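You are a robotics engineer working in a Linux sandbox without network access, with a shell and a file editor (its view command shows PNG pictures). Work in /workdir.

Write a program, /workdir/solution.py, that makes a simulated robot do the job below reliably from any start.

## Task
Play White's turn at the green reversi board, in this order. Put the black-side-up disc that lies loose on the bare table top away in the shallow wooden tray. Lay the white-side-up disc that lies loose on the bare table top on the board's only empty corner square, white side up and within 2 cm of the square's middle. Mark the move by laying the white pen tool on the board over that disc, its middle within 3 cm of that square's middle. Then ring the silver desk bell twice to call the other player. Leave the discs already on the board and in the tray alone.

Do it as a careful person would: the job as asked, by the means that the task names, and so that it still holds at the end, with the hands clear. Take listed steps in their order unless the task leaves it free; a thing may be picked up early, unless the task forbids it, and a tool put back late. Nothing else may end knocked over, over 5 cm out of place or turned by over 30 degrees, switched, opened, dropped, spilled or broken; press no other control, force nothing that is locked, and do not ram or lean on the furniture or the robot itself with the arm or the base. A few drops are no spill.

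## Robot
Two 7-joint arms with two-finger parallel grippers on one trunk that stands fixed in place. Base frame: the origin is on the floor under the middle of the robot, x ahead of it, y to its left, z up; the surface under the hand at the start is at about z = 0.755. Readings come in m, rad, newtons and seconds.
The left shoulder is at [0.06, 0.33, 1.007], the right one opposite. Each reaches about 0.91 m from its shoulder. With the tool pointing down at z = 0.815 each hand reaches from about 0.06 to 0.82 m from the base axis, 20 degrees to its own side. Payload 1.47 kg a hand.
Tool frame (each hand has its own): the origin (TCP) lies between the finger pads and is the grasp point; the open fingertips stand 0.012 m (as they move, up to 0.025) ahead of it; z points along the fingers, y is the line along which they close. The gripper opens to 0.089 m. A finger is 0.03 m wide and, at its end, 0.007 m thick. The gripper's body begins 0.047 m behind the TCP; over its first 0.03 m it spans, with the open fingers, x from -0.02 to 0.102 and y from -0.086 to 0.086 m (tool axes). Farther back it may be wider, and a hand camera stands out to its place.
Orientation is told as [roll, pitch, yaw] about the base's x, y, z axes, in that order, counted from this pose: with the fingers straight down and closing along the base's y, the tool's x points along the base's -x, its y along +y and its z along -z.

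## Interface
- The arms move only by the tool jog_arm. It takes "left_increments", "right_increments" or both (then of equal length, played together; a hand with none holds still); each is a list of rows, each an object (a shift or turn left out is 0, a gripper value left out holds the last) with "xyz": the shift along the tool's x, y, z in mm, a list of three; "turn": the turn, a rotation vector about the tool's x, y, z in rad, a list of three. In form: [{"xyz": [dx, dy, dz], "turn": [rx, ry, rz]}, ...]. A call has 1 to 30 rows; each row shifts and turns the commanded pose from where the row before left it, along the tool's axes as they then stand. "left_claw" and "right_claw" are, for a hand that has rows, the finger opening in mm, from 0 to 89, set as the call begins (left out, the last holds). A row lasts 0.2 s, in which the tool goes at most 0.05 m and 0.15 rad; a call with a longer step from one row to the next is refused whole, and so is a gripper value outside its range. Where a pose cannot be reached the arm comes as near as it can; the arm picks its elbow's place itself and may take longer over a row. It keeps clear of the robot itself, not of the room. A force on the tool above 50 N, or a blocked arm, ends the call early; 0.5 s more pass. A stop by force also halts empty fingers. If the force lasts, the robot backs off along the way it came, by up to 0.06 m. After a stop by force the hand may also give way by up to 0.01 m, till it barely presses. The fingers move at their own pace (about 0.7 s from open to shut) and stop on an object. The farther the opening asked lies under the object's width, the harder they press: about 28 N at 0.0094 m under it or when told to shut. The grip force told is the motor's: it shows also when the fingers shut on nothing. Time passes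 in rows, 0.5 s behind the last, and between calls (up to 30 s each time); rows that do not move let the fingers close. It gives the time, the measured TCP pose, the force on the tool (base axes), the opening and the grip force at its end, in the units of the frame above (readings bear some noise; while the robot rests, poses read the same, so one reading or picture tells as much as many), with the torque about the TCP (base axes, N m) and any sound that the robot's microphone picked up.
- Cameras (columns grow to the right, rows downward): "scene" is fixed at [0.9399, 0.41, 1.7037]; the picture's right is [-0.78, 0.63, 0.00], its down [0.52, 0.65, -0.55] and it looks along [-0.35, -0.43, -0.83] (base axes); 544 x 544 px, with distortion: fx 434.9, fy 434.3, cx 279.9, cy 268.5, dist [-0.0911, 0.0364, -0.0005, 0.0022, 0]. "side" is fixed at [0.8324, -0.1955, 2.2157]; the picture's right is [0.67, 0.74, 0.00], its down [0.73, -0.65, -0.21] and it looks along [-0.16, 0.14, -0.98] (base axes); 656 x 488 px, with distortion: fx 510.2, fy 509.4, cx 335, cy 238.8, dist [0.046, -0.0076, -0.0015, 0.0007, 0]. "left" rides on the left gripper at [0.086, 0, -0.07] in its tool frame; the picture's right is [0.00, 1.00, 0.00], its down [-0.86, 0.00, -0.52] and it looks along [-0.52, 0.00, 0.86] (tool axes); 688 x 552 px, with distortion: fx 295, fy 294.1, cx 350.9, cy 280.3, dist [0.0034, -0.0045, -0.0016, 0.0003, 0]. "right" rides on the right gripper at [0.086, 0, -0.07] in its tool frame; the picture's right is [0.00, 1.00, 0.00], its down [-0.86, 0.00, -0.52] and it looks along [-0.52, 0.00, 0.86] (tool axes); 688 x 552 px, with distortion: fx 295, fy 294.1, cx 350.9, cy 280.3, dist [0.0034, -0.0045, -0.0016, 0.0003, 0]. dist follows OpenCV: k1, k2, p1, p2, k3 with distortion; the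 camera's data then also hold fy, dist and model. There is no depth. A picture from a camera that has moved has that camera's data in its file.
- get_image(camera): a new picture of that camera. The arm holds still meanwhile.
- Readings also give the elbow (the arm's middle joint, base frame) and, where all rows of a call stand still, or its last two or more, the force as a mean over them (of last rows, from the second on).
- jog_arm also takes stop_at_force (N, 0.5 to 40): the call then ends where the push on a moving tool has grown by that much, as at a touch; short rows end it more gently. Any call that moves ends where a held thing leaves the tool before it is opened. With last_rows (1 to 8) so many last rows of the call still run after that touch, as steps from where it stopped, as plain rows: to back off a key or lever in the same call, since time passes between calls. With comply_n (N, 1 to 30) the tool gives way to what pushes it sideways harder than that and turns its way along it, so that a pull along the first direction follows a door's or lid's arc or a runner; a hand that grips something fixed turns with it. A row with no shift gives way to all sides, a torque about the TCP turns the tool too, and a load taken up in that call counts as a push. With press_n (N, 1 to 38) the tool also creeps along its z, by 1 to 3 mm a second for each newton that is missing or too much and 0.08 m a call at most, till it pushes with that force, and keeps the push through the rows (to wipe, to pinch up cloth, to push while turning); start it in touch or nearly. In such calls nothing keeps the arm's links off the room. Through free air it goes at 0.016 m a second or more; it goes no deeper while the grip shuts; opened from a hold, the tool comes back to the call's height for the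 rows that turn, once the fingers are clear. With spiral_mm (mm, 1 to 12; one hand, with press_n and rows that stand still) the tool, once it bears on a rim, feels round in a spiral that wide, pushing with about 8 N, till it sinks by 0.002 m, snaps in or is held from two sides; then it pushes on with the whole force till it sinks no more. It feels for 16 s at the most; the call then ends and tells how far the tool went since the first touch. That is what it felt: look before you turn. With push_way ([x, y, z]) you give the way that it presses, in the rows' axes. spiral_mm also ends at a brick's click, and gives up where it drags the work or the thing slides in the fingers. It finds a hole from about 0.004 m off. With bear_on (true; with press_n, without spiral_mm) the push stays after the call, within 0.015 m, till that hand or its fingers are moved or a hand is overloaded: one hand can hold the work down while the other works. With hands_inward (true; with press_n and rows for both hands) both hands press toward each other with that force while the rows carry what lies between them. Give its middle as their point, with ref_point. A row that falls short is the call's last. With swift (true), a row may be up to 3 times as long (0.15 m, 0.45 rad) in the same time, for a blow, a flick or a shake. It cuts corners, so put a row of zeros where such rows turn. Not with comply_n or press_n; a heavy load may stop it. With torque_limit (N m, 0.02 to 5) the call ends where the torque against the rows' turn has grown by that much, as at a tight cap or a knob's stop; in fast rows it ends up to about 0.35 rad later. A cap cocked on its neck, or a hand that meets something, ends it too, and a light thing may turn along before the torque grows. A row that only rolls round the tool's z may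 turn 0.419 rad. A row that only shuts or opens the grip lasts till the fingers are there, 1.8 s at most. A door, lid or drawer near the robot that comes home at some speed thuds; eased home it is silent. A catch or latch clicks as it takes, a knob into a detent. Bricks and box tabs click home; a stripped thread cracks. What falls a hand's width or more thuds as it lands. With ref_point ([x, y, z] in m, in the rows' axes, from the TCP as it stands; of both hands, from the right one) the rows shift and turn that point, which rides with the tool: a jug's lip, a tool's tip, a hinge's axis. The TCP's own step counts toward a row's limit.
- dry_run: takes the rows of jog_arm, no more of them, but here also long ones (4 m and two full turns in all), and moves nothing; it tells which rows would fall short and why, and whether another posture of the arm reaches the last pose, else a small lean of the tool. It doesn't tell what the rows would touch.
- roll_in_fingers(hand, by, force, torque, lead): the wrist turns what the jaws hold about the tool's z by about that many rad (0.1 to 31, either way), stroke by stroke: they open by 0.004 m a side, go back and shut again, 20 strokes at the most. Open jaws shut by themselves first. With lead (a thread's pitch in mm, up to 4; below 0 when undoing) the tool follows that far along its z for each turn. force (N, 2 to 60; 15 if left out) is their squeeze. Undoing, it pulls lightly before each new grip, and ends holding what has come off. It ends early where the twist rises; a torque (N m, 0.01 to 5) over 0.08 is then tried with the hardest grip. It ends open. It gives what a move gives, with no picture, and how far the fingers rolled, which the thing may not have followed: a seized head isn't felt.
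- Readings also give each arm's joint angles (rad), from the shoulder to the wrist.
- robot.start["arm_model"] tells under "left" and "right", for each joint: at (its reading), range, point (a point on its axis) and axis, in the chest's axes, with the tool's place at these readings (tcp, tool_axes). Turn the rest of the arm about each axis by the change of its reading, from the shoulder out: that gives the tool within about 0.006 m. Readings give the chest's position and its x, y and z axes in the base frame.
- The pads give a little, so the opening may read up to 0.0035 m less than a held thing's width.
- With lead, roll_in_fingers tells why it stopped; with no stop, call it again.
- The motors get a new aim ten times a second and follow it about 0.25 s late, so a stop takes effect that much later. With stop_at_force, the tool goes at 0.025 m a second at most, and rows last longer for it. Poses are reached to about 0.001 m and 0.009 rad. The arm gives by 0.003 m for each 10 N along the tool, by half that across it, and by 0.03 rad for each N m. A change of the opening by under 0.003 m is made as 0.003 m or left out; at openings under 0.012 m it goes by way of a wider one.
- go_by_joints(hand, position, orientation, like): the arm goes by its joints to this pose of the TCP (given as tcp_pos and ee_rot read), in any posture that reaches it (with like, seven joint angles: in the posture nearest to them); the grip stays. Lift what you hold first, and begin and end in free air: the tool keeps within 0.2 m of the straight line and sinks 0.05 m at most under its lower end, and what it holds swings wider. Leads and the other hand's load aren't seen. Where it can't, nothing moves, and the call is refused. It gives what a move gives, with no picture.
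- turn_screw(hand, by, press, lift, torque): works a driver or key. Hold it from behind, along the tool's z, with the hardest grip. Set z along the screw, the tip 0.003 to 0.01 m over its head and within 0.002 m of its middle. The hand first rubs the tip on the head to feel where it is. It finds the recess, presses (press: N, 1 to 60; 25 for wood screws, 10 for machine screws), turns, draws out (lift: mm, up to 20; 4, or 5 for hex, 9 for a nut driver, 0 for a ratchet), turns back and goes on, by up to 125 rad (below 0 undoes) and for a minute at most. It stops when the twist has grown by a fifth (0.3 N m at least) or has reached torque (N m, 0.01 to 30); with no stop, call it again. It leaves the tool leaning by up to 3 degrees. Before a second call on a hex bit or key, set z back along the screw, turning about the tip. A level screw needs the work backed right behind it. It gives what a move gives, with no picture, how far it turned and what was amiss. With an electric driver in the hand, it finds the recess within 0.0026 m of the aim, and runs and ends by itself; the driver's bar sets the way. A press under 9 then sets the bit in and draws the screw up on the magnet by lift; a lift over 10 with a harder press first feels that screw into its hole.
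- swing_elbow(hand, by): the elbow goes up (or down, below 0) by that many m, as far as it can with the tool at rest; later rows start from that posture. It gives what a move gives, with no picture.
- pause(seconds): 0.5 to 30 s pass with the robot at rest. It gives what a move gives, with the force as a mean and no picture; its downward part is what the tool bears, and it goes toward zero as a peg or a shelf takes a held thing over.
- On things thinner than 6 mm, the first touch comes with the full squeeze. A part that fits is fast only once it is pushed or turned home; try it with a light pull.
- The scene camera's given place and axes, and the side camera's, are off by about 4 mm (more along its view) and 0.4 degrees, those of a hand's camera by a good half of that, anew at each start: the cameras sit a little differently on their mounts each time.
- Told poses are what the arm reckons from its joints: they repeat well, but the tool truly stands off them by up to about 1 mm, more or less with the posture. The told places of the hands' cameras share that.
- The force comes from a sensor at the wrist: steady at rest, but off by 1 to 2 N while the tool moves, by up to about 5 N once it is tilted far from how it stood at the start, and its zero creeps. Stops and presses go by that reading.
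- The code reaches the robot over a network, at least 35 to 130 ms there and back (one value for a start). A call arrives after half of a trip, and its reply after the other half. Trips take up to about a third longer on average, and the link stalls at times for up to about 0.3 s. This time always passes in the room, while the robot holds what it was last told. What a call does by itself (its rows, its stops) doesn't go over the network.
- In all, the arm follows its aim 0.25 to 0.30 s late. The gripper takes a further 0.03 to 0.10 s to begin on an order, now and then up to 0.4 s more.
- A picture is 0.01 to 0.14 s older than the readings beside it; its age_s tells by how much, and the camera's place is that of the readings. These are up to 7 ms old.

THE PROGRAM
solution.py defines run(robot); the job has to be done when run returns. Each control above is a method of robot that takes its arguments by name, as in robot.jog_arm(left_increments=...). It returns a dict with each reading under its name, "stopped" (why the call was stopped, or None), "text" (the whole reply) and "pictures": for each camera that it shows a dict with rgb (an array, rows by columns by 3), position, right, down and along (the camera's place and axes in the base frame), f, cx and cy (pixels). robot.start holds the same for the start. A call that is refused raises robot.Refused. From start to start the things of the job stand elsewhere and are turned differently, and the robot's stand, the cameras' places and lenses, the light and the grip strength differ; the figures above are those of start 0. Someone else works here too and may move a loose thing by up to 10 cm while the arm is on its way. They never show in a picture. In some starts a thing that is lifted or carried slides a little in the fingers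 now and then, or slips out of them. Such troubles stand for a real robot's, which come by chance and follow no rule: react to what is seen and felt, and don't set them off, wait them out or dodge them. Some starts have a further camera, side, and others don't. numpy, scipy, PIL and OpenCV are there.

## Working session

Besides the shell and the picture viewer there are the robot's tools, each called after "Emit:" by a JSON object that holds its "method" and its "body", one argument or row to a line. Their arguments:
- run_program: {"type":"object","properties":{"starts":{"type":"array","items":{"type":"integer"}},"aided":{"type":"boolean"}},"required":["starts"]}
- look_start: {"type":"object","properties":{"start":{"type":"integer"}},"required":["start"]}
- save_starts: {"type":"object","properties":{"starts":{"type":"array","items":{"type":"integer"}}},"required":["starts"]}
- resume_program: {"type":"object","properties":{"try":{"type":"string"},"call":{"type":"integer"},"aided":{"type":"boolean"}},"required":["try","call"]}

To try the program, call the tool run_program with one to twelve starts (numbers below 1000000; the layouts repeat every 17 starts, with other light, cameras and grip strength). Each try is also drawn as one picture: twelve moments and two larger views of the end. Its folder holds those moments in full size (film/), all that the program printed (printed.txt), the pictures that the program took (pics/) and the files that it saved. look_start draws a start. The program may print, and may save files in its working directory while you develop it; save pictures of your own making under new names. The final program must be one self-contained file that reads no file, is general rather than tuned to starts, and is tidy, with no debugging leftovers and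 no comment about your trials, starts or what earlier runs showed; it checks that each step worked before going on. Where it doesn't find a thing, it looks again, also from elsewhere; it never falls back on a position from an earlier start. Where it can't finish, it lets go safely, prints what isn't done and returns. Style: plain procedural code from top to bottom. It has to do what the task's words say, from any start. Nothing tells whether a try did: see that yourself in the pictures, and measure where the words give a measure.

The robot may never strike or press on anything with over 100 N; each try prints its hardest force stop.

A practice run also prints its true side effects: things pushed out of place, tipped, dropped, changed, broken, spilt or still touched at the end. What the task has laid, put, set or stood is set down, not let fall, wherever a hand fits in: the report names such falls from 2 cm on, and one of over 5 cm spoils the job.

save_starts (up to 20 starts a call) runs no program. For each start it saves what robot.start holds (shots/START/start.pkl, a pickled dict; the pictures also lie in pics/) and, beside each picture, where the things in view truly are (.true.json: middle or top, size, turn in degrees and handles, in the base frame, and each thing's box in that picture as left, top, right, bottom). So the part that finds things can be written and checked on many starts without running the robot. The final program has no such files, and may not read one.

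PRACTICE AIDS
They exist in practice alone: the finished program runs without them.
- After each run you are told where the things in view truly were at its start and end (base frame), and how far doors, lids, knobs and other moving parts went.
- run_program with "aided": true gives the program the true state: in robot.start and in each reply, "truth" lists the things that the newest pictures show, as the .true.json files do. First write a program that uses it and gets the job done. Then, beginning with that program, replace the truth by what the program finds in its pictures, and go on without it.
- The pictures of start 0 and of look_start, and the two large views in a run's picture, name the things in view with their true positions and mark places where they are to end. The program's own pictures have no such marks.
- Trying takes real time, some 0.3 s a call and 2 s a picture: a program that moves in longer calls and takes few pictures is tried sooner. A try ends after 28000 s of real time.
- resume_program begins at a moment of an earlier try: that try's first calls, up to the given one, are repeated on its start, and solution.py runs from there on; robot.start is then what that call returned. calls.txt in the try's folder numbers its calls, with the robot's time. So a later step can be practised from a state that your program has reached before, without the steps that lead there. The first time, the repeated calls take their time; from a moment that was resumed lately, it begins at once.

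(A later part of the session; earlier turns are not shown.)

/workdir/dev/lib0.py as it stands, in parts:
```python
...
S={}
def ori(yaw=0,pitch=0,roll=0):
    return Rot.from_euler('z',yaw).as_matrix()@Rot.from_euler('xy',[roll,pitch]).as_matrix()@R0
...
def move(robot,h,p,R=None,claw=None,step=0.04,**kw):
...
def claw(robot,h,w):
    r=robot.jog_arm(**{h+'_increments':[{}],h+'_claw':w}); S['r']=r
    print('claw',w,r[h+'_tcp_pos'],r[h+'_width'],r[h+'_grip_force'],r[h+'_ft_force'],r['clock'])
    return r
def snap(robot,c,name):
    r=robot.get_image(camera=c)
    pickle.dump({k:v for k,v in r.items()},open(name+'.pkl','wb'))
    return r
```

View /workdir/v.png

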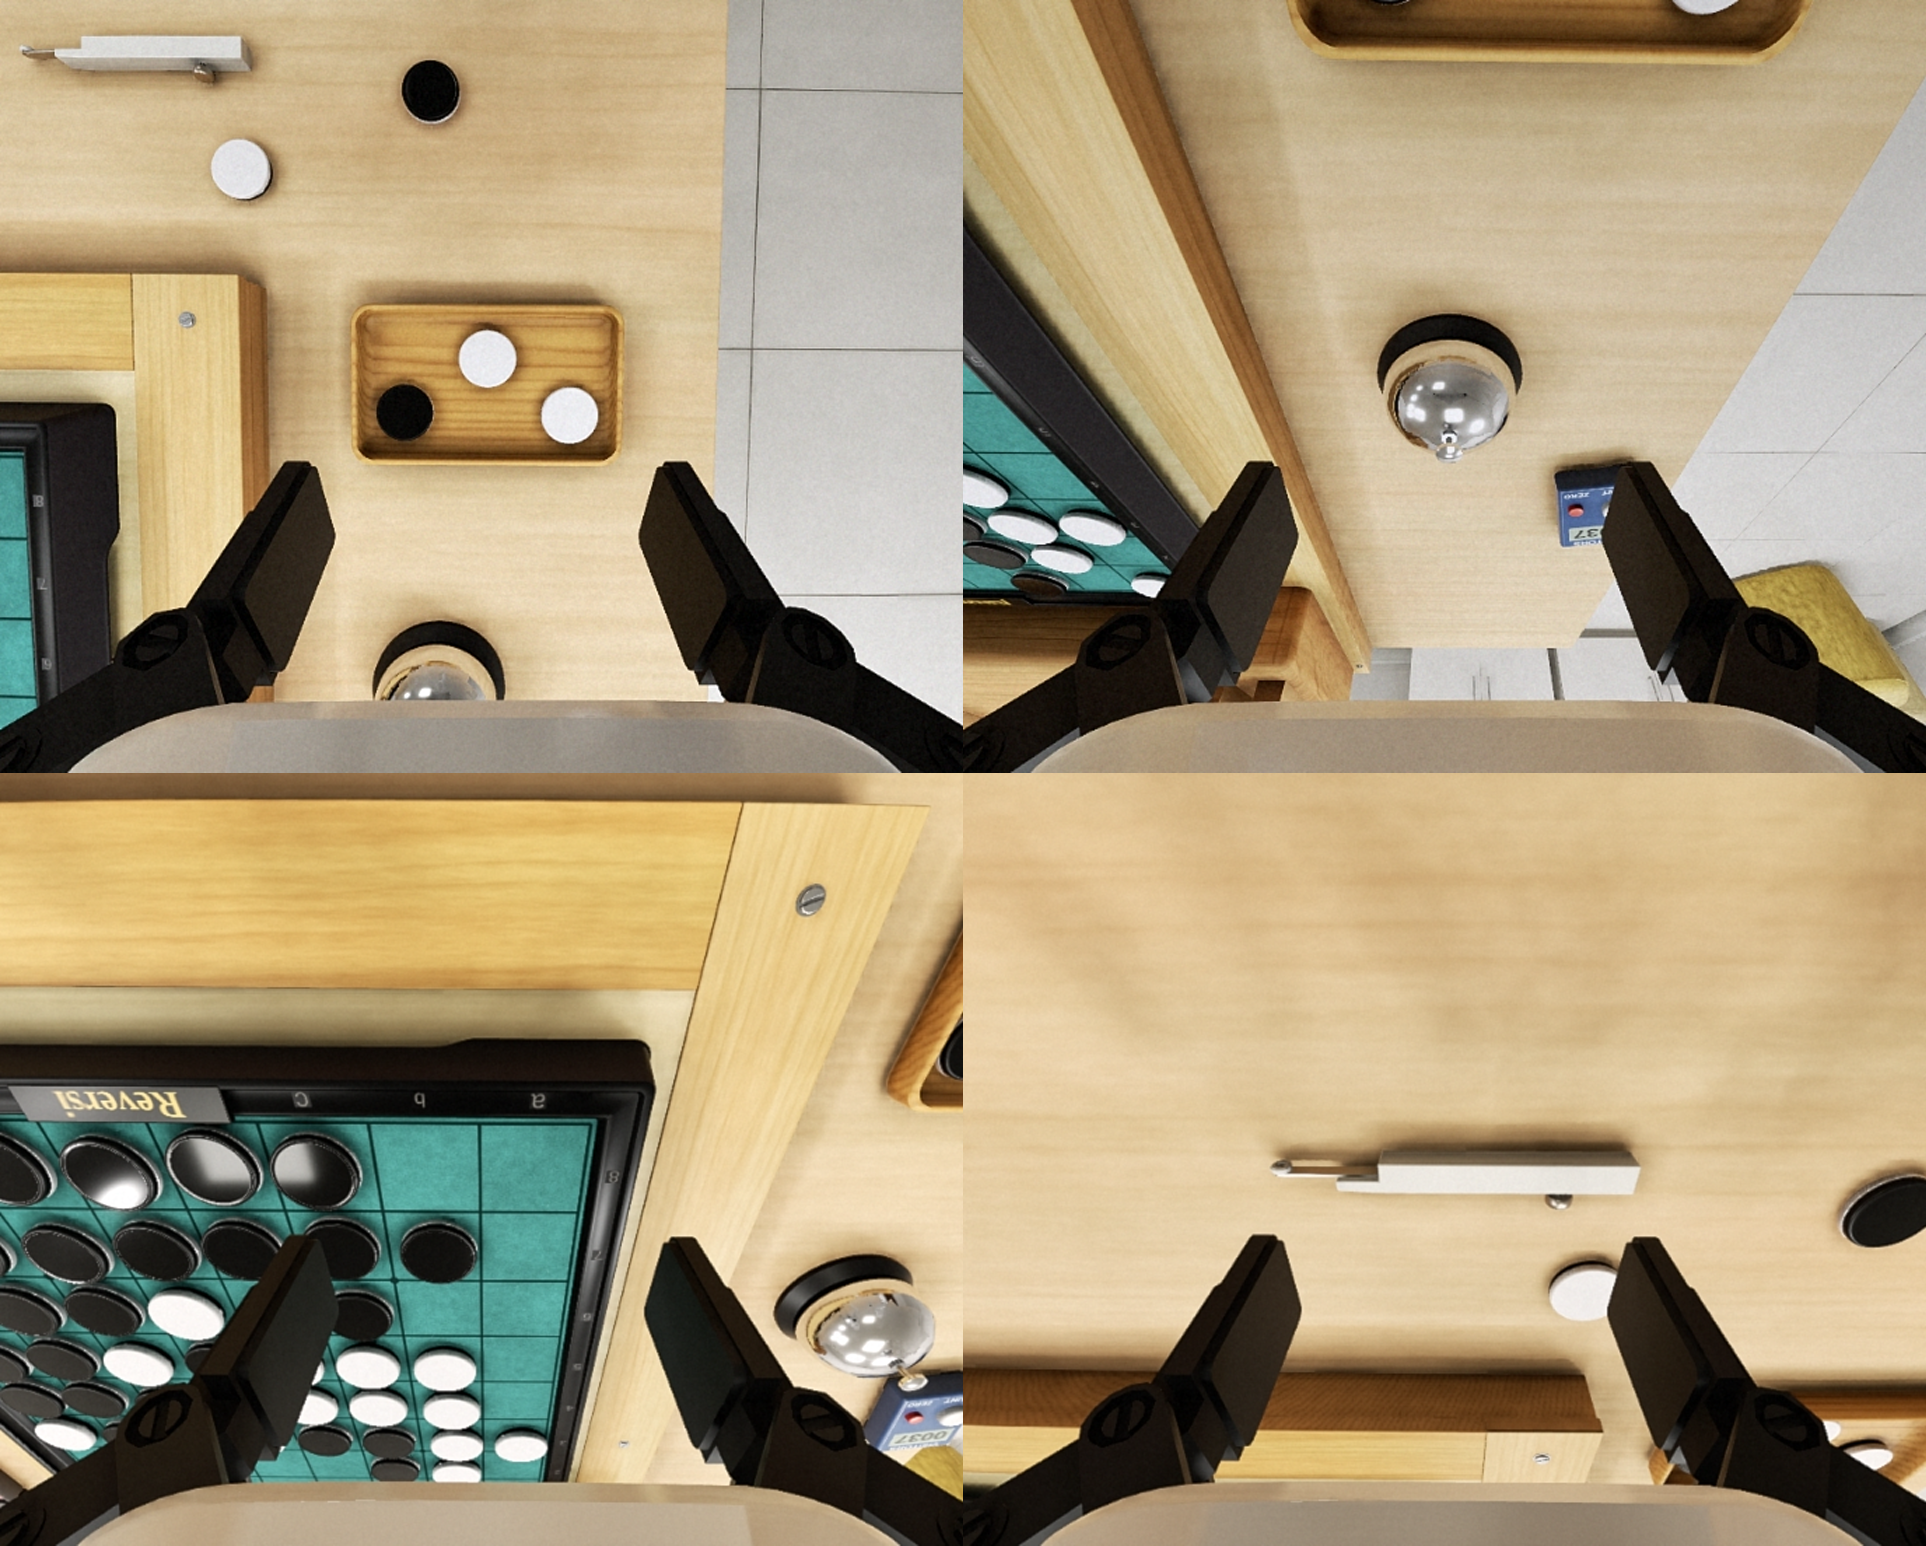

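```bash
cd /workdir; python3 - <<'E'
import pickle
for s in range(17):
    d=pickle.load(open(f'shots/{s}/start.pkl','rb'))
    print(s,d['left_joint angles'],d['right_joint angles'])
E
cat dev/lib0.py > solution.py; cat >> solution.py <<'E'
def extra(r):
    print('   >>',[l for l in r['text'].split('\n') if not l.startswith(('left_','right_','chest','clock'))], {k:v for k,v in r.items() if not k.startswith(('left_','right_','chest','clock','text','truth'))}, r['left_joint angles'])
def run(robot):
    S['r']=robot.start
    az=np.arctan2(0.17-0.33,0.74-0.06)
    R=ori(az-0.0,-0.25)
    R=Rot.from_euler('z',az).as_matrix()@Rot.from_euler('y',-0.25).as_matrix()@ori(-np.pi/2)
    claw(robot,'left',0)
    top=np.array([0.74,0.17,0.783])
    tcp=lambda p: p-R[:,2]*0.025
    r=move(robot,'left',tcp(top+[0,0,0.08]),R); extra(r)
    r=robot.dry_run(left_increments=[{'xyz':[0,0,10]}]); print(r)
    r=robot.dry_run(left_increments=[{'xyz':[0,300,0]}]); print(r)
    r=robot.dry_run(left_increments=[{'xyz':[0,-300,0]}]); print(r)
    r=move(robot,'left',tcp(top+[0,0,0.02]),R); extra(r)
    snap(robot,'left','bell')
    for i in range(9):
        r=move(robot,'left',tcp(top+[0,0,0.012-0.002*i]),R,stop_at_force=6); extra(r)
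        if r['stopped']: break
    r=move(robot,'left',tcp(top+[0,0,0.02]),R); extra(r)
    r=move(robot,'left',tcp(top+[0,0,-0.005]),R,stop_at_force=6,step=0.005); extra(r)
    r=move(robot,'left',tcp(top+[0,0,0.02]),R); extra(r)
    r=move(robot,'left',tcp(top+[0,0,-0.005]),R,stop_at_force=6,step=0.002); extra(r)
    r=move(robot,'left',tcp(top+[0,0,0.1]),R); extra(r)
    move(robot,'left',[0.4,0.35,0.95],ori(-1.0))
    claw(robot,'right',0)
    move(robot,'right',[0.603,-0.053,0.83],ori(0))
    for dy in [0.0,0.013,0.015,0.017,0.019,0.022,0.026,0.032,0.040,0.048,0.056,0.075,0.1]:
        move(robot,'right',[0.608,-0.053+dy,0.815],ori(0))
        r=move(robot,'right',[0.608,-0.053+dy,0.77],ori(0),step=0.002,stop_at_force=3)
        print('RIM',dy,r['right_tcp_pos'][1]+0.053+0.007,r['right_tcp_pos'][2]-0.0247)
        move(robot,'right',[0.608,-0.053+dy,0.815],ori(0))
E
```

```text
0 [-1.192, -0.572, 1.042, 2.238, 0.513, 1.257, 2.742] [-0.216, 0.386, 0.764, 1.676, -0.284, 1.196, -2.524]
1 [1.274, -0.606, -1.0, 2.182, -0.513, 1.347, -2.651] [0.843, -0.321, -0.194, 2.07, -0.061, 1.388, -2.473]
2 [0.553, -0.386, -0.321, 2.283, -0.126, 1.23, -2.847] [0.75, -0.14, -0.236, 1.941, -0.033, 1.339, -2.618]
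3 [0.915, -0.449, -0.48, 2.124, -0.202, 1.422, -2.637] [0.981, -0.173, -0.468, 2.056, -0.084, 1.246, -2.594]
4 [1.381, -0.496, -1.066, 2.231, -0.461, 1.204, -2.594] [1.456, -0.349, -0.913, 2.168, -0.293, 1.208, -2.461]
5 [1.208, -0.716, -0.895, 2.211, -0.541, 1.449, -2.616] [0.56, -0.096, -0.049, 2.077, -0.005, 1.161, -2.628]
6 [1.395, -0.408, -1.019, 2.149, -0.367, 1.236, -2.602] [0.562, -0.106, -0.052, 2.047, -0.005, 1.201, -2.628]
7 [1.253, -0.583, -0.922, 2.15, -0.461, 1.391, -2.632] [1.456, -0.314, -0.86, 1.972, -0.241, 1.384, -2.477]
8 [0.737, -0.199, -0.253, 1.988, -0.051, 1.347, -2.642] [1.85, -0.695, -1.292, 2.054, -0.681, 1.37, -2.344]
9 [0.653, -0.4, -0.279, 2.175, -0.11, 1.353, -2.723] [0.974, -0.178, -0.452, 1.96, -0.079, 1.342, -2.595]
10 [1.335, -0.349, -0.909, 2.103, -0.286, 1.271, -2.599] [0.92, -0.171, -0.408, 2.039, -0.072, 1.26, -2.604]
11 [1.18, -0.38, -0.675, 2.136, -0.243, 1.312, -2.538] [0.529, -0.089, -0.003, 1.97, 0.0, 1.257, -2.613]
12 [1.354, -0.56, -1.042, 2.253, -0.506, 1.237, -2.571] [0.648, -0.119, -0.138, 2.047, -0.017, 1.21, -2.627]
13 [1.051, -0.611, -0.593, 2.187, -0.328, 1.484, -2.567] [0.482, -0.089, 0.035, 2.042, 0.003, 1.189, -2.627]
14 [1.545, -0.529, -1.141, 2.124, -0.499, 1.293, -2.531] [1.391, -0.562, -0.838, 2.183, -0.415, 1.375, -2.419]
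15 [0.689, -0.258, -0.241, 2.011, -0.063, 1.382, -2.674] [1.456, -0.337, -0.904, 2.142, -0.279, 1.225, -2.466]
16 [1.431, -0.757, -0.81, 2.161, -0.52, 1.56, -2.353] [0.248, 0.367, 0.255, 1.349, -0.091, 1.436, -2.642]
```

Emit:
{"method": "run_program", "body": {
  "starts": [0],
  "aided": true
}}

```text
start 0: the program ran to its end; ended at 85 s after 63 calls; force stops 0; side effects: none; picture: runs/003_start0/film.png
truly, at the start (base frame, m): reversi disc middle [0.369, 0.165, 0.728], turned 121.0 degrees; disc tray top [0.545, 0.2, 0.729], turned -90.0 degrees; reversi disc middle [0.416, 0.051, 0.728], turned 37.0 degrees; board square a eight top [0.603, -0.053, 0.778], turned -90.0 degrees; pen tool middle [0.353, -0.011, 0.73], turned -90.0 degrees; reversi board middle [0.75, -0.2, 0.769], turned -90.0 degrees; bell plunger middle [0.74, 0.17, 0.783], slid to -0.0 (shut 0.0, open 0.005); reversi disc middle [0.602, -0.139, 0.781], turned 78.0 degrees; reversi disc middle [0.645, -0.093, 0.781], turned 179.0 degrees; reversi disc middle [0.643, -0.137, 0.781], turned -70.0 degrees; reversi disc middle [0.601, -0.178, 0.781], turned -171.0 degrees; reversi disc middle [0.644, -0.18, 0.781], turned 41.0 degrees; reversi disc middle [0.687, -0.136, 0.781], turned 142.0 degrees; reversi disc middle [0.604, -0.221, 0.781], turned -60.0 degrees; reversi disc middle [0.645, -0.219, 0.781], turned 115.0 degrees; reversi disc middle [0.691, -0.178, 0.781], turned -144.0 degrees
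truly, at the end (base frame, m): reversi disc middle [0.369, 0.165, 0.728], turned 121.0 degrees; disc tray top [0.545, 0.2, 0.729], turned -90.0 degrees; reversi disc middle [0.416, 0.051, 0.728], turned 37.0 degrees; board square a eight top [0.603, -0.053, 0.778], turned -90.0 degrees; pen tool middle [0.353, -0.011, 0.73], turned -90.0 degrees; reversi board middle [0.75, -0.2, 0.769], turned -90.0 degrees; bell plunger middle [0.742, 0.169, 0.783], slid to -0.0 (shut 0.0, open 0.005); reversi disc middle [0.562, 0.15, 0.733], turned 10.0 degrees; reversi disc middle [0.645, -0.093, 0.781], turned 179.0 degrees; disc tray middle [0.545, 0.2, 0.733], turned -90.0 degrees; reversi disc middle [0.602, -0.139, 0.781], turned 78.0 degrees; reversi disc middle [0.643, -0.137, 0.781], turned -70.0 degrees; reversi disc middle [0.529, 0.2, 0.733], turned -40.0 degrees; reversi disc middle [0.732, -0.095, 0.781], turned -80.0 degrees; desk bell middle [0.742, 0.169, 0.749], turned -90.0 degrees; reversi disc middle [0.687, -0.136, 0.781], turned 142.0 degrees
truly, parts that move: bell plunger slides from 0 (shut) to 5 (open) mm: -0 at the start, -0 to 5 on the way, -0 at the end; zero key slides from 0 (shut) to 2 (open) mm: -0 at the start, -0 to -0 on the way, -0 at the end; count key slides from 0 (shut) to 3 (open) mm: -0 at the start, -0 to -0 on the way, -0 at the end
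ight [ 0.608 -0.013  0.815] -> [0.6071, -0.0134, 0.8146] [0.0, 0.0, 0.0] F [0.0, -0.1, 0.5] w 0.0 22.7 stop None pics [] t 62.5
move right [ 0.608 -0.005  0.815] -> [0.6087, -0.0061, 0.8151] [0.0, 0.0, -0.002] F [0.0, -0.4, 0.1] w 0.0 22.8 stop None pics [] t 63.3
move right [ 0.608 -0.005  0.77 ] -> [0.6086, -0.0048, 0.8004] [0.0, 0.0, 0.0] F [-0.2, -0.2, 0.9] w 0.0 23.1 stop stopped in row 10 (right hand): the force on the tool changed by as much as was asked; the commanded pose now lies on the row's line, as far along as the tool got pics [] t 65.8
RIM 0.048 0.0552 0.7757000000000001
move right [ 0.608 -0.005  0.815] -> [0.6079, -0.0056, 0.8149] [0.0, 0.0, 0.0] F [-0.2, -0.3, 0.3] w 0.0 22.8 stop None pics [] t 66.7
move right [0.608 0.003 0.815] -> [0.6081, 0.003, 0.8153] [0.0, 0.0, -0.002] F [-0.1, -0.5, 0.5] w 0.0 22.9 stop None pics [] t 67.5
move right [0.608 0.003 0.77 ] -> [0.6079, 0.004, 0.7836] [0.0, 0.0, 0.0] F [0.0, -0.1, 0.2] w 0.0 23.3 stop stopped in row 17 (right hand): the force on the tool changed by as much as was asked; the commanded pose now lies on the row's line, as far along as the tool got pics [] t 71.5
RIM 0.056 0.064 0.7588999999999999
move right [0.608 0.003 0.815] -> [0.6079, 0.0017, 0.8156] [0.0, 0.0, -0.002] F [-0.1, 0.0, -0.1] w 0.0 22.8 stop None pics [] t 72.4
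move right [0.608 0.022 0.815] -> [0.6081, 0.023, 0.8152] [0.002, -0.002, 0.007] F [0.1, 0.1, 0.4] w 0.0 22.5 stop None pics [] t 73.3
move right [0.608 0.022 0.77 ] -> [0.6085, 0.0223, 0.7804] [0.0, 0.0, -0.002] F [0.0, -0.4, 0.8] w 0.0 22.8 stop stopped in row 20 (right hand): the force on the tool changed by as much as was asked; the commanded pose now lies on the row's line, as far along as the tool got pics [] t 77.8
RIM 0.075 0.08230000000000001 0.7557
move right [0.608 0.022 0.815] -> [0.6078, 0.0217, 0.8158] [0.002, -0.002, -0.002] F [0.1, -0.2, 0.5] w 0.0 22.4 stop None pics [] t 78.8
move right [0.608 0.047 0.815] -> [0.609, 0.0458, 0.8142] [0.0, 0.0, -0.002] F [0.0, -0.5, 0.8] w 0.0 22.9 stop None pics [] t 79.6
move right [0.608 0.047 0.77 ] -> [0.6082, 0.0499, 0.7806] [0.002, 0.002, 0.002] F [-0.1, -0.1, 0.7] w 0.0 22.3 stop stopped in row 20 (right hand): the force on the tool changed by as much as was asked; the commanded pose now lies on the row's line, as far along as the tool got pics [] t 84.2
RIM 0.1 0.1099 0.7559
move right [0.608 0.047 0.815] -> [0.6066, 0.0458, 0.8136] [0.0, 0.0, 0.0] F [-0.3, -1.0, -0.1] w 0.0 22.6 stop None pics [] t 85.0
```

```bash
cd /workdir; grep -v "move right" runs/003_start0/printed.txt | cut -c1-520
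```

```text
claw 0 [0.4569, 0.3159, 0.9811] 0.0 20.5 [0.0, 0.2, -0.1] 1.4
move left [0.734  0.1714 0.8872] -> [0.7337, 0.171, 0.8864] [0.248, 0.002, -1.803] F [0.1, -0.1, -0.5] w 0.0 20.0 stop None pics [] t 4.8
   >> ["left joints allow a turn about the tool's z of: [4.538, -1.92]"] {'stopped': None, "left joints allow a turn about the tool's z of": [4.538, -1.92], 'pictures': {}} [-2.435, -0.777, 2.464, 1.395, 0.583, 0.908, 1.26]
{'stopped': None, 'text': 'every row is in reach', 'every row is in reach': '', 'truth': [{'name': 'reversi disc', 'centre': [0.369, 0.165, 0.728], 'size': [0.034, 0.034, 0.006], 'yaw': 121.0, 'tilt': 0, 'foot_top_z': [0.724, 0.731]}, {'name': 'disc tray', 'top': [0.545, 0.2, 0.729], 'size': [0.15, 0.086], 'yaw': -90.0}, {'name': 'reversi disc', 'centre': [0.416, 0.051, 0.728], 'size': [0.034, 0.034, 0.006], 'yaw': 37.0, 'tilt': 0, 'foot_top_z': [0.724, 0.731]}, {'name': 'board square a eight', 'top': [0.603, -0.05
{'stopped': None, 'text': 'left hand would fall short: row 1 (row 1: the arm is stretched; short by 0.218 m and 0.0 rad; no clear posture reaches the last pose from here)', 'left hand would fall short': 'row 1 (row 1: the arm is stretched; short by 0.218 m and 0.0 rad; no clear posture reaches the last pose from here)', 'truth': [{'name': 'reversi disc', 'centre': [0.369, 0.165, 0.728], 'size': [0.034, 0.034, 0.006], 'yaw': 121.0, 'tilt': 0, 'foot_top_z': [0.724, 0.731]}, {'name': 'disc tray', 'top': [0.545, 0.2, 0
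{'stopped': None, 'text': 'every row is in reach', 'every row is in reach': '', 'truth': [{'name': 'reversi disc', 'centre': [0.369, 0.165, 0.728], 'size': [0.034, 0.034, 0.006], 'yaw': 121.0, 'tilt': 0, 'foot_top_z': [0.724, 0.731]}, {'name': 'disc tray', 'top': [0.545, 0.2, 0.729], 'size': [0.15, 0.086], 'yaw': -90.0}, {'name': 'reversi disc', 'centre': [0.416, 0.051, 0.728], 'size': [0.034, 0.034, 0.006], 'yaw': 37.0, 'tilt': 0, 'foot_top_z': [0.724, 0.731]}, {'name': 'board square a eight', 'top': [0.603, -0.05
move left [0.734  0.1714 0.8272] -> [0.7339, 0.1716, 0.8274] [0.251, -0.002, -1.801] F [0.2, 0.0, -0.3] w 0.0 20.2 stop None pics [] t 6.0
   >> ["left joints allow a turn about the tool's z of: [4.538, -1.92]"] {'stopped': None, "left joints allow a turn about the tool's z of": [4.538, -1.92], 'pictures': {}} [-2.442, -0.857, 2.494, 1.436, 0.665, 0.798, 1.206]
move left [0.734  0.1714 0.8192] -> [0.7338, 0.1721, 0.819] [0.251, -0.002, -1.801] F [0.2, -0.1, -0.4] w 0.0 20.9 stop None pics [] t 7.0
   >> ["left joints allow a turn about the tool's z of: [4.538, -1.92]"] {'stopped': None, "left joints allow a turn about the tool's z of": [4.538, -1.92], 'pictures': {}} [-2.463, -0.86, 2.527, 1.443, 0.646, 0.773, 1.213]
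move left [0.734  0.1714 0.8172] -> [0.7343, 0.1703, 0.8171] [0.253, -0.002, -1.801] F [0.3, 0.0, -0.5] w 0.0 20.1 stop None pics [] t 7.8
   >> ["left joints allow a turn about the tool's z of: [4.538, -1.92]"] {'stopped': None, "left joints allow a turn about the tool's z of": [4.538, -1.92], 'pictures': {}} [-2.461, -0.866, 2.529, 1.438, 0.649, 0.771, 1.215]
move left [0.734  0.1714 0.8152] -> [0.7344, 0.1719, 0.8157] [0.244, 0.002, -1.801] F [0.3, 0.0, -0.6] w 0.0 20.2 stop None pics [] t 8.7
   >> ["left joints allow a turn about the tool's z of: [4.538, -1.92]"] {'stopped': None, "left joints allow a turn about the tool's z of": [4.538, -1.92], 'pictures': {}} [-2.463, -0.871, 2.525, 1.431, 0.646, 0.78, 1.216]
move left [0.734  0.1714 0.8132] -> [0.7335, 0.1711, 0.8135] [0.253, -0.002, -1.801] F [-0.1, 0.0, -0.3] w 0.0 20.8 stop None pics [] t 9.5
   >> ["left joints allow a turn about the tool's z of: [4.538, -1.92]"] {'stopped': None, "left joints allow a turn about the tool's z of": [4.538, -1.92], 'pictures': {}} [-2.461, -0.869, 2.531, 1.445, 0.654, 0.763, 1.21]
move left [0.734  0.1714 0.8112] -> [0.7342, 0.1718, 0.8111] [0.253, -0.002, -1.803] F [0.2, -0.1, -0.5] w 0.0 20.4 stop None pics [] t 10.3
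   >> ["left joints allow a turn about the tool's z of: [4.538, -1.92]"] {'stopped': None, "left joints allow a turn about the tool's z of": [4.538, -1.92], 'pictures': {}} [-2.464, -0.873, 2.532, 1.442, 0.658, 0.761, 1.206]
move left [0.734  0.1714 0.8092] -> [0.7341, 0.172, 0.8091] [0.244, 0.002, -1.803] F [0.0, -0.1, 0.2] w 0.0 20.1 stop None pics [] t 11.1
   >> ["left joints allow a turn about the tool's z of: [4.538, -1.92]"] {'stopped': None, "left joints allow a turn about the tool's z of": [4.538, -1.92], 'pictures': {}} [-2.464, -0.881, 2.529, 1.435, 0.654, 0.77, 1.211]
move left [0.734  0.1714 0.8072] -> [0.7338, 0.1707, 0.8072] [0.25, 0.0, -1.803] F [0.1, -0.5, 0.4] w 0.0 20.3 stop None pics [] t 11.9
   >> ["left joints allow a turn about the tool's z of: [4.538, -1.92]", 'heard: click'] {'stopped': None, "left joints allow a turn about the tool's z of": [4.538, -1.92], 'heard': 'click', 'pictures': {}} [-2.463, -0.883, 2.532, 1.44, 0.66, 0.759, 1.208]
move left [0.734  0.1714 0.8052] -> [0.734, 0.1707, 0.8058] [0.253, -0.002, -1.801] F [0.1, 0.0, 0.8] w 0.0 20.6 stop None pics [] t 12.8
   >> ["left joints allow a turn about the tool's z of: [4.538, -1.92]"] {'stopped': None, "left joints allow a turn about the tool's z of": [4.538, -1.92], 'pictures': {}} [-2.463, -0.883, 2.534, 1.442, 0.665, 0.752, 1.204]
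move left [0.734  0.1714 0.8032] -> [0.7342, 0.1716, 0.8049] [0.246, 0.002, -1.803] F [-0.5, -0.7, 3.6] w 0.0 20.0 stop None pics [] t 13.6
   >> ["left joints allow a turn about the tool's z of: [4.538, -1.92]"] {'stopped': None, "left joints allow a turn about the tool's z of": [4.538, -1.92], 'pictures': {}} [-2.464, -0.888, 2.531, 1.436, 0.661, 0.761, 1.204]
move left [0.734  0.1714 0.8272] -> [0.7332, 0.1716, 0.8244] [0.251, 0.0, -1.803] F [0.1, 0.3, -0.3] w 0.0 20.0 stop None pics [] t 14.5
   >> ["left joints allow a turn about the tool's z of: [4.538, -1.92]"] {'stopped': None, "left joints allow a turn about the tool's z of": [4.538, -1.92], 'pictures': {}} [-2.445, -0.855, 2.505, 1.443, 0.654, 0.787, 1.21]
move left [0.734  0.1714 0.8022] -> [0.7348, 0.1716, 0.805] [0.253, 0.0, -1.803] F [-1.7, -0.1, 3.4] w 0.0 20.3 stop None pics [] t 16.2
   >> ["left joints allow a turn about the tool's z of: [4.538, -1.92]", 'heard: click'] {'stopped': None, "left joints allow a turn about the tool's z of": [4.538, -1.92], 'heard': 'click', 'pictures': {}} [-2.456, -0.894, 2.517, 1.438, 0.682, 0.757, 1.194]
move left [0.734  0.1714 0.8272] -> [0.7336, 0.1719, 0.8248] [0.251, 0.0, -1.803] F [0.2, 0.0, -0.2] w 0.0 19.9 stop None pics [] t 17.1
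   >> ["left joints allow a turn about the tool's z of: [4.538, -1.92]"] {'stopped': None, "left joints allow a turn about the tool's z of": [4.538, -1.92], 'pictures': {}} [-2.457, -0.852, 2.52, 1.442, 0.639, 0.784, 1.218]
move left [0.734  0.1714 0.8022] -> [0.7349, 0.1714, 0.805] [0.253, 0.0, -1.803] F [-1.3, 0.1, 3.2] w 0.0 19.8 stop None pics [] t 20.1
   >> ["left joints allow a turn about the tool's z of: [4.538, -1.92]", 'heard: click'] {'stopped': None, "left joints allow a turn about the tool's z of": [4.538, -1.92], 'heard': 'click', 'pictures': {}} [-2.464, -0.888, 2.531, 1.438, 0.667, 0.754, 1.203]
move left [0.734  0.1714 0.9072] -> [0.7334, 0.1707, 0.9049] [0.246, 0.004, -1.794] F [0.1, 0.2, -0.6] w 0.0 20.5 stop None pics [] t 21.4
   >> ["left joints allow a turn about the tool's z of: [4.538, -1.92]"] {'stopped': None, "left joints allow a turn about the tool's z of": [4.538, -1.92], 'pictures': {}} [-2.428, -0.761, 2.447, 1.37, 0.567, 0.949, 1.283]
move left [0.4  0.35 0.95] -> [0.4003, 0.351, 0.9501] [0.005, -0.002, -1.005] F [0.0, 0.1, 0.1] w 0.0 20.1 stop None pics [] t 24.0
claw 0 [0.5666, -0.0994, 0.9612] 0.0 22.8 [0.1, -0.2, 0.2] 25.4
RIM 0.0 0.006800000000000001 0.7778
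RIM 0.013 0.0196 0.7777000000000001
RIM 0.015 0.022 0.7774000000000001
RIM 0.017 0.023399999999999997 0.7776000000000001
RIM 0.019 0.024599999999999997 0.7777000000000001
RIM 0.022 0.029599999999999998 0.7823
RIM 0.026 0.0338 0.7827
RIM 0.032 0.039 0.7830999999999999
RIM 0.04 0.047099999999999996 0.7835000000000001
RIM 0.048 0.0552 0.7757000000000001
RIM 0.056 0.064 0.7588999999999999
RIM 0.075 0.08230000000000001 0.7557
RIM 0.1 0.1099 0.7559
```

```bash
cd /workdir; cat dev/lib0.py > solution.py; cat >> solution.py <<'E'
def extra(r,tag=''):
    print('   >>',tag,[l for l in r['text'].split('\n') if not l.startswith(('left','right','chest','clock'))], r['left_tcp_pos'], r['left_ft_force'], r['clock'])
def run(robot):
    S['r']=robot.start
    az=np.arctan2(0.17-0.33,0.74-0.06)
    R=Rot.from_euler('z',az).as_matrix()@Rot.from_euler('y',-0.2).as_matrix()@ori(-np.pi/2)
    claw(robot,'left',0)
    top=np.array([0.74,0.17,0.783])
    tcp=lambda p: p-R[:,2]*0.025
    r=move(robot,'left',tcp(top+[0,0,0.08]),R); extra(r)
    r=move(robot,'left',tcp(top+[0,0,0.03]),R); extra(r)
    row=lambda dz:{'xyz':(R.T@np.array([0,0,dz])).tolist()}
    for name,rows in [('hold 32 1row',[-32,0,0,32]),('32 2row',[-16,-16,0,0,32]),('bounce34',[-34,0,34]),('bounce34 nohold',[-34,34]),('bounce40 nohold',[-40,40]),('32 4row',[-8,-8,-8,-8,0,0,32])]:
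        r=robot.jog_arm(left_increments=[row(d) for d in rows]); S['r']=r; extra(r,name)
        r=robot.pause(seconds=1.0); S['r']=r; extra(r,'pause')
    r=move(robot,'left',tcp(top+[0,0,0.08]),R); extra(r)
    for name,rows in [('swift82',[-82,0,0,82])]:
        r=robot.jog_arm(left_increments=[row(d) for d in rows],swift=True); S['r']=r; extra(r,name)
        r=robot.pause(seconds=1.0); S['r']=r; extra(r,'pause')
E
```

```text
(no output)
```

Emit:
{"method": "run_program", "body": {
  "starts": [0],
  "aided": true
}}

```text
start 0: the program ran to its end; ended at 30 s after 18 calls; force stops 1, the hardest at 50 N; side effects: none; picture: runs/004_start0/film.png
truly, at the start (base frame, m): reversi disc middle [0.369, 0.165, 0.728], turned 121.0 degrees; disc tray top [0.545, 0.2, 0.729], turned -90.0 degrees; reversi disc middle [0.416, 0.051, 0.728], turned 37.0 degrees; board square a eight top [0.603, -0.053, 0.778], turned -90.0 degrees; pen tool middle [0.353, -0.011, 0.73], turned -90.0 degrees; reversi board middle [0.75, -0.2, 0.769], turned -90.0 degrees; bell plunger middle [0.74, 0.17, 0.783], slid to -0.0 (shut 0.0, open 0.005); reversi disc middle [0.602, -0.139, 0.781], turned 78.0 degrees; reversi disc middle [0.645, -0.093, 0.781], turned 179.0 degrees; reversi disc middle [0.643, -0.137, 0.781], turned -70.0 degrees; reversi disc middle [0.601, -0.178, 0.781], turned -171.0 degrees; reversi disc middle [0.644, -0.18, 0.781], turned 41.0 degrees; reversi disc middle [0.687, -0.136, 0.781], turned 142.0 degrees; reversi disc middle [0.604, -0.221, 0.781], turned -60.0 degrees; reversi disc middle [0.645, -0.219, 0.781], turned 115.0 degrees; reversi disc middle [0.691, -0.178, 0.781], turned -144.0 degrees
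truly, at the end (base frame, m): reversi disc middle [0.369, 0.165, 0.728], turned 121.0 degrees; disc tray top [0.545, 0.2, 0.729], turned -90.0 degrees; reversi disc middle [0.416, 0.051, 0.728], turned 37.0 degrees; board square a eight top [0.603, -0.053, 0.778], turned -90.0 degrees; pen tool middle [0.353, -0.011, 0.73], turned -90.0 degrees; reversi board middle [0.75, -0.2, 0.769], turned -90.0 degrees; bell plunger middle [0.747, 0.168, 0.783], slid to -0.0 (shut 0.0, open 0.005); desk bell middle [0.747, 0.168, 0.749], turned -90.0 degrees; reversi disc middle [0.602, -0.139, 0.781], turned 78.0 degrees; reversi disc middle [0.645, -0.093, 0.781], turned 179.0 degrees; reversi disc middle [0.643, -0.137, 0.781], turned -70.0 degrees; reversi disc middle [0.601, -0.178, 0.781], turned -171.0 degrees; zero key middle [0.85, 0.263, 0.746], slid to -0.0 (shut 0.0, open 0.002); reversi disc middle [0.644, -0.18, 0.781], turned 41.0 degrees; count key middle [0.848, 0.293, 0.746], slid to -0.0 (shut 0.0, open 0.003); reversi disc middle [0.687, -0.136, 0.781], turned 142.0 degrees
truly, parts that move: bell plunger slides from 0 (shut) to 5 (open) mm: -0 at the start, -0 to 4.5 on the way, -0 at the end; zero key slides from 0 (shut) to 2 (open) mm: -0 at the start, -0 to -0 on the way, -0 at the end; count key slides from 0 (shut) to 3 (open) mm: -0 at the start, -0 to -0 on the way, -0 at the end
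claw 0 [0.4569, 0.3159, 0.9811] 0.0 20.5 [0.0, 0.1, 0.1] 1.4
move left [0.7352 0.1711 0.8875] -> [0.7352, 0.1715, 0.8873] [0.197, -0.002, -1.799] F [0.2, -0.1, -0.1] w 0.0 20.0 stop None pics [] t 4.7
   >>  [] [0.7352, 0.1715, 0.8873] [0.2, -0.1, -0.1] 4.7
move left [0.7352 0.1711 0.8375] -> [0.7351, 0.1712, 0.8376] [0.204, 0.001, -1.799] F [0.2, 0.0, -0.1] w 0.0 20.2 stop None pics [] t 5.7
   >>  [] [0.7351, 0.1712, 0.8376] [0.2, 0.0, -0.1] 5.7
   >> hold 32 1row ['heard: click, click', 'stops so far: 1, the hardest at 50 N', 'stopped in row 3 (left hand): the force on the tool passed its limit at 50 N (the readings are from after the stop); the commanded pose is now the measured one'] [0.7335, 0.1707, 0.8055] [0.8, 0.0, 0.9] 6.8
   >> pause ['stops so far: 1, the hardest at 50 N'] [0.7331, 0.1707, 0.8054] [0.1, 0.2, 1.0] 8.3
   >> 32 2row ['stops so far: 1, the hardest at 50 N'] [0.7335, 0.171, 0.8052] [-0.6, 0.0, 0.8] 10.5
   >> pause ['stops so far: 1, the hardest at 50 N'] [0.7336, 0.171, 0.8053] [-0.4, 0.2, 0.9] 12.1
   >> bounce34 ['stops so far: 1, the hardest at 50 N'] [0.7332, 0.1707, 0.8054] [-0.2, -0.5, 0.8] 13.9
   >> pause ['stops so far: 1, the hardest at 50 N'] [0.7332, 0.1707, 0.8054] [-0.1, -0.4, 0.6] 15.4
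   >> bounce34 nohold ['stops so far: 1, the hardest at 50 N'] [0.7332, 0.1708, 0.805] [0.2, -0.2, 0.9] 16.4
   >> pause ['stops so far: 1, the hardest at 50 N'] [0.7332, 0.1708, 0.8052] [0.3, -0.2, 0.8] 18.0
   >> bounce40 nohold ['stops so far: 1, the hardest at 50 N'] [0.7332, 0.1707, 0.8053] [-0.1, 0.6, 1.0] 19.2
   >> pause ['stops so far: 1, the hardest at 50 N'] [0.7332, 0.1704, 0.8053] [0.0, 0.6, 0.7] 20.7
   >> 32 4row ['stops so far: 1, the hardest at 50 N'] [0.7332, 0.1703, 0.8054] [-0.4, -0.2, 0.6] 23.3
   >> pause ['stops so far: 1, the hardest at 50 N'] [0.7332, 0.1704, 0.8053] [-0.2, -0.5, 0.8] 24.9
move left [0.7352 0.1711 0.8875] -> [0.7357, 0.1713, 0.8873] [0.197, 0.002, -1.803] F [0.4, 0.2, -0.6] w 0.0 0.1 stop None pics [] t 26.1
   >>  ['stops so far: 1, the hardest at 50 N'] [0.7357, 0.1713, 0.8873] [0.4, 0.2, -0.6] 26.1
   >> swift82 ['heard: click, click', 'stops so far: 1, the hardest at 50 N'] [0.7351, 0.1713, 0.8855] [0.0, -0.1, -0.4] 28.3
   >> pause ['stops so far: 1, the hardest at 50 N'] [0.7351, 0.1713, 0.8856] [0.0, 0.2, -0.4] 29.9
```

```bash
cd /workdir; cat dev/lib0.py > solution.py; cat >> solution.py <<'E'
def extra(r,tag=''):
    print('   >>',tag,[l for l in r['text'].split('\n') if not l.startswith(('left','right','chest','clock'))], r['left_tcp_pos'], r['left_ft_force'], r['clock'])
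def run(robot):
    S['r']=robot.start
    az=np.arctan2(0.17-0.33,0.74-0.06)
    R=Rot.from_euler('z',az).as_matrix()@Rot.from_euler('y',-0.15).as_matrix()@ori(-np.pi/2)
    claw(robot,'left',0)
    top=np.array([0.74,0.17,0.783])
    tcp=lambda p: p-R[:,2]*0.025
    r=move(robot,'left',tcp(top+[0,0,0.08]),R); extra(r)
    r=move(robot,'left',tcp(top+[0,0,0.014]),R); extra(r)
    row=lambda dz:{'xyz':(R.T@np.array([0,0,dz])).tolist()}
    for name,rows in [('4row',[-4,-4,-4,-4,0,0]),('2row',[-8,-8,0,0]),('1row',[-16,0,0])]:
        r=robot.jog_arm(left_increments=[row(d) for d in rows]); S['r']=r; extra(r,name)
        r=robot.jog_arm(left_increments=[row(16)]); S['r']=r; extra(r,'up')
    for name,rows in [('tap',[-16,0,16]),('tap0',[-18,18])]:
        r=robot.jog_arm(left_increments=[row(d) for d in rows]); S['r']=r; extra(r,name)
        r=robot.pause(seconds=1.0); S['r']=r; extra(r,'pause')
    for f in (2.5,4):
        r=robot.jog_arm(left_increments=[row(-2)]*12+[row(20)],stop_at_force=f,last_rows=1); S['r']=r; extra(r,'guarded')
        r=robot.pause(seconds=1.0); S['r']=r; extra(r,'pause')
        r=move(robot,'left',tcp(top+[0,0,0.014]),R); extra(r)
E
```

```text
(no output)
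```

Emit:
{"method": "run_program", "body": {
  "starts": [0],
  "aided": true
}}

```text
start 0: the program ran to its end; ended at 30 s after 19 calls; force stops 0; side effects: none; picture: runs/005_start0/film.png
truly, at the start (base frame, m): reversi disc middle [0.369, 0.165, 0.728], turned 121.0 degrees; disc tray top [0.545, 0.2, 0.729], turned -90.0 degrees; reversi disc middle [0.416, 0.051, 0.728], turned 37.0 degrees; board square a eight top [0.603, -0.053, 0.778], turned -90.0 degrees; pen tool middle [0.353, -0.011, 0.73], turned -90.0 degrees; reversi board middle [0.75, -0.2, 0.769], turned -90.0 degrees; bell plunger middle [0.74, 0.17, 0.783], slid to -0.0 (shut 0.0, open 0.005); reversi disc middle [0.602, -0.139, 0.781], turned 78.0 degrees; reversi disc middle [0.645, -0.093, 0.781], turned 179.0 degrees; reversi disc middle [0.643, -0.137, 0.781], turned -70.0 degrees; reversi disc middle [0.601, -0.178, 0.781], turned -171.0 degrees; reversi disc middle [0.644, -0.18, 0.781], turned 41.0 degrees; reversi disc middle [0.687, -0.136, 0.781], turned 142.0 degrees; reversi disc middle [0.604, -0.221, 0.781], turned -60.0 degrees; reversi disc middle [0.645, -0.219, 0.781], turned 115.0 degrees; reversi disc middle [0.691, -0.178, 0.781], turned -144.0 degrees
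truly, at the end (base frame, m): reversi disc middle [0.369, 0.165, 0.728], turned 121.0 degrees; disc tray top [0.545, 0.2, 0.729], turned -90.0 degrees; reversi disc middle [0.416, 0.051, 0.728], turned 37.0 degrees; board square a eight top [0.603, -0.053, 0.778], turned -90.0 degrees; pen tool middle [0.353, -0.011, 0.73], turned -90.0 degrees; reversi board middle [0.75, -0.2, 0.769], turned -90.0 degrees; bell plunger middle [0.744, 0.169, 0.783], slid to -0.0 (shut 0.0, open 0.005); desk bell middle [0.744, 0.169, 0.749], turned -90.0 degrees; zero key middle [0.85, 0.263, 0.746], slid to -0.0 (shut 0.0, open 0.002); count key middle [0.848, 0.293, 0.746], slid to -0.0 (shut 0.0, open 0.003); reversi disc middle [0.602, -0.139, 0.781], turned 78.0 degrees; visitor counter middle [0.865, 0.285, 0.734], turned -78.0 degrees; reversi disc middle [0.645, -0.093, 0.781], turned 179.0 degrees; reversi disc middle [0.562, 0.15, 0.733], turned 10.0 degrees; reversi disc middle [0.643, -0.137, 0.781], turned -70.0 degrees; reversi disc middle [0.601, -0.178, 0.781], turned -171.0 degrees
truly, parts that move: bell plunger slides from 0 (shut) to 5 (open) mm: -0 at the start, -0 to 4.7 on the way, -0 at the end; zero key slides from 0 (shut) to 2 (open) mm: -0 at the start, -0 to -0 on the way, -0 at the end; count key slides from 0 (shut) to 3 (open) mm: -0 at the start, -0 to -0 on the way, -0 at the end
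claw 0 [0.4569, 0.3159, 0.9811] 0.0 20.5 [0.0, 0.1, 0.1] 1.4
move left [0.7364 0.1709 0.8877] -> [0.7363, 0.1706, 0.8868] [0.15, 0.0, -1.803] F [0.2, 0.2, 0.0] w 0.0 20.0 stop None pics [] t 4.7
   >>  [] [0.7363, 0.1706, 0.8868] [0.2, 0.2, 0.0] 4.7
move left [0.7364 0.1709 0.8217] -> [0.7358, 0.1706, 0.8215] [0.15, -0.002, -1.803] F [0.1, 0.0, -0.2] w 0.0 20.3 stop None pics [] t 5.7
   >>  [] [0.7358, 0.1706, 0.8215] [0.1, 0.0, -0.2] 5.7
   >> 4row ['heard: click'] [0.7358, 0.1709, 0.8062] [0.1, 0.1, 1.1] 7.5
   >> up [] [0.7351, 0.1709, 0.8213] [-0.3, 0.1, -0.6] 8.3
   >> 2row ['heard: click'] [0.7355, 0.1708, 0.8066] [0.3, -0.3, 0.7] 9.7
   >> up [] [0.736, 0.1709, 0.8223] [0.1, 0.1, -0.2] 10.7
   >> 1row ['heard: click'] [0.7358, 0.1708, 0.8056] [0.7, -0.3, 0.9] 11.9
   >> up [] [0.7355, 0.1701, 0.8214] [0.2, -0.2, -0.4] 12.9
   >> tap ['heard: click'] [0.7357, 0.1706, 0.8211] [-0.2, -0.1, -0.5] 14.1
   >> pause [] [0.7361, 0.1709, 0.8214] [0.0, 0.0, -0.3] 15.7
   >> tap0 ['heard: click'] [0.7356, 0.1711, 0.8197] [0.1, -0.3, -0.2] 16.7
   >> pause [] [0.7356, 0.1708, 0.8219] [0.1, 0.0, -0.2] 18.2
   >> guarded ['a touch in row 10; it went on from row 13', 'heard: click'] [0.7348, 0.1712, 0.8239] [0.1, -0.1, -0.4] 21.6
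   >> pause [] [0.7358, 0.1705, 0.8248] [0.2, -0.3, -0.3] 23.2
move left [0.7364 0.1709 0.8217] -> [0.7364, 0.1713, 0.8218] [0.15, -0.002, -1.803] F [0.0, 0.0, -0.3] w 0.0 19.6 stop None pics [] t 24.0
   >>  [] [0.7364, 0.1713, 0.8218] [0.0, 0.0, -0.3] 24.0
   >> guarded ['a touch in row 11; it went on from row 13', 'heard: click'] [0.7359, 0.1711, 0.8249] [0.1, -0.1, -0.2] 27.7
   >> pause [] [0.736, 0.1714, 0.8247] [0.2, 0.0, -0.5] 29.2
move left [0.7364 0.1709 0.8217] -> [0.7371, 0.1706, 0.8226] [0.15, -0.002, -1.803] F [0.0, 0.0, -0.3] w 0.0 19.9 stop None pics [] t 30.1
   >>  [] [0.7371, 0.1706, 0.8226] [0.0, 0.0, -0.3] 30.1
```

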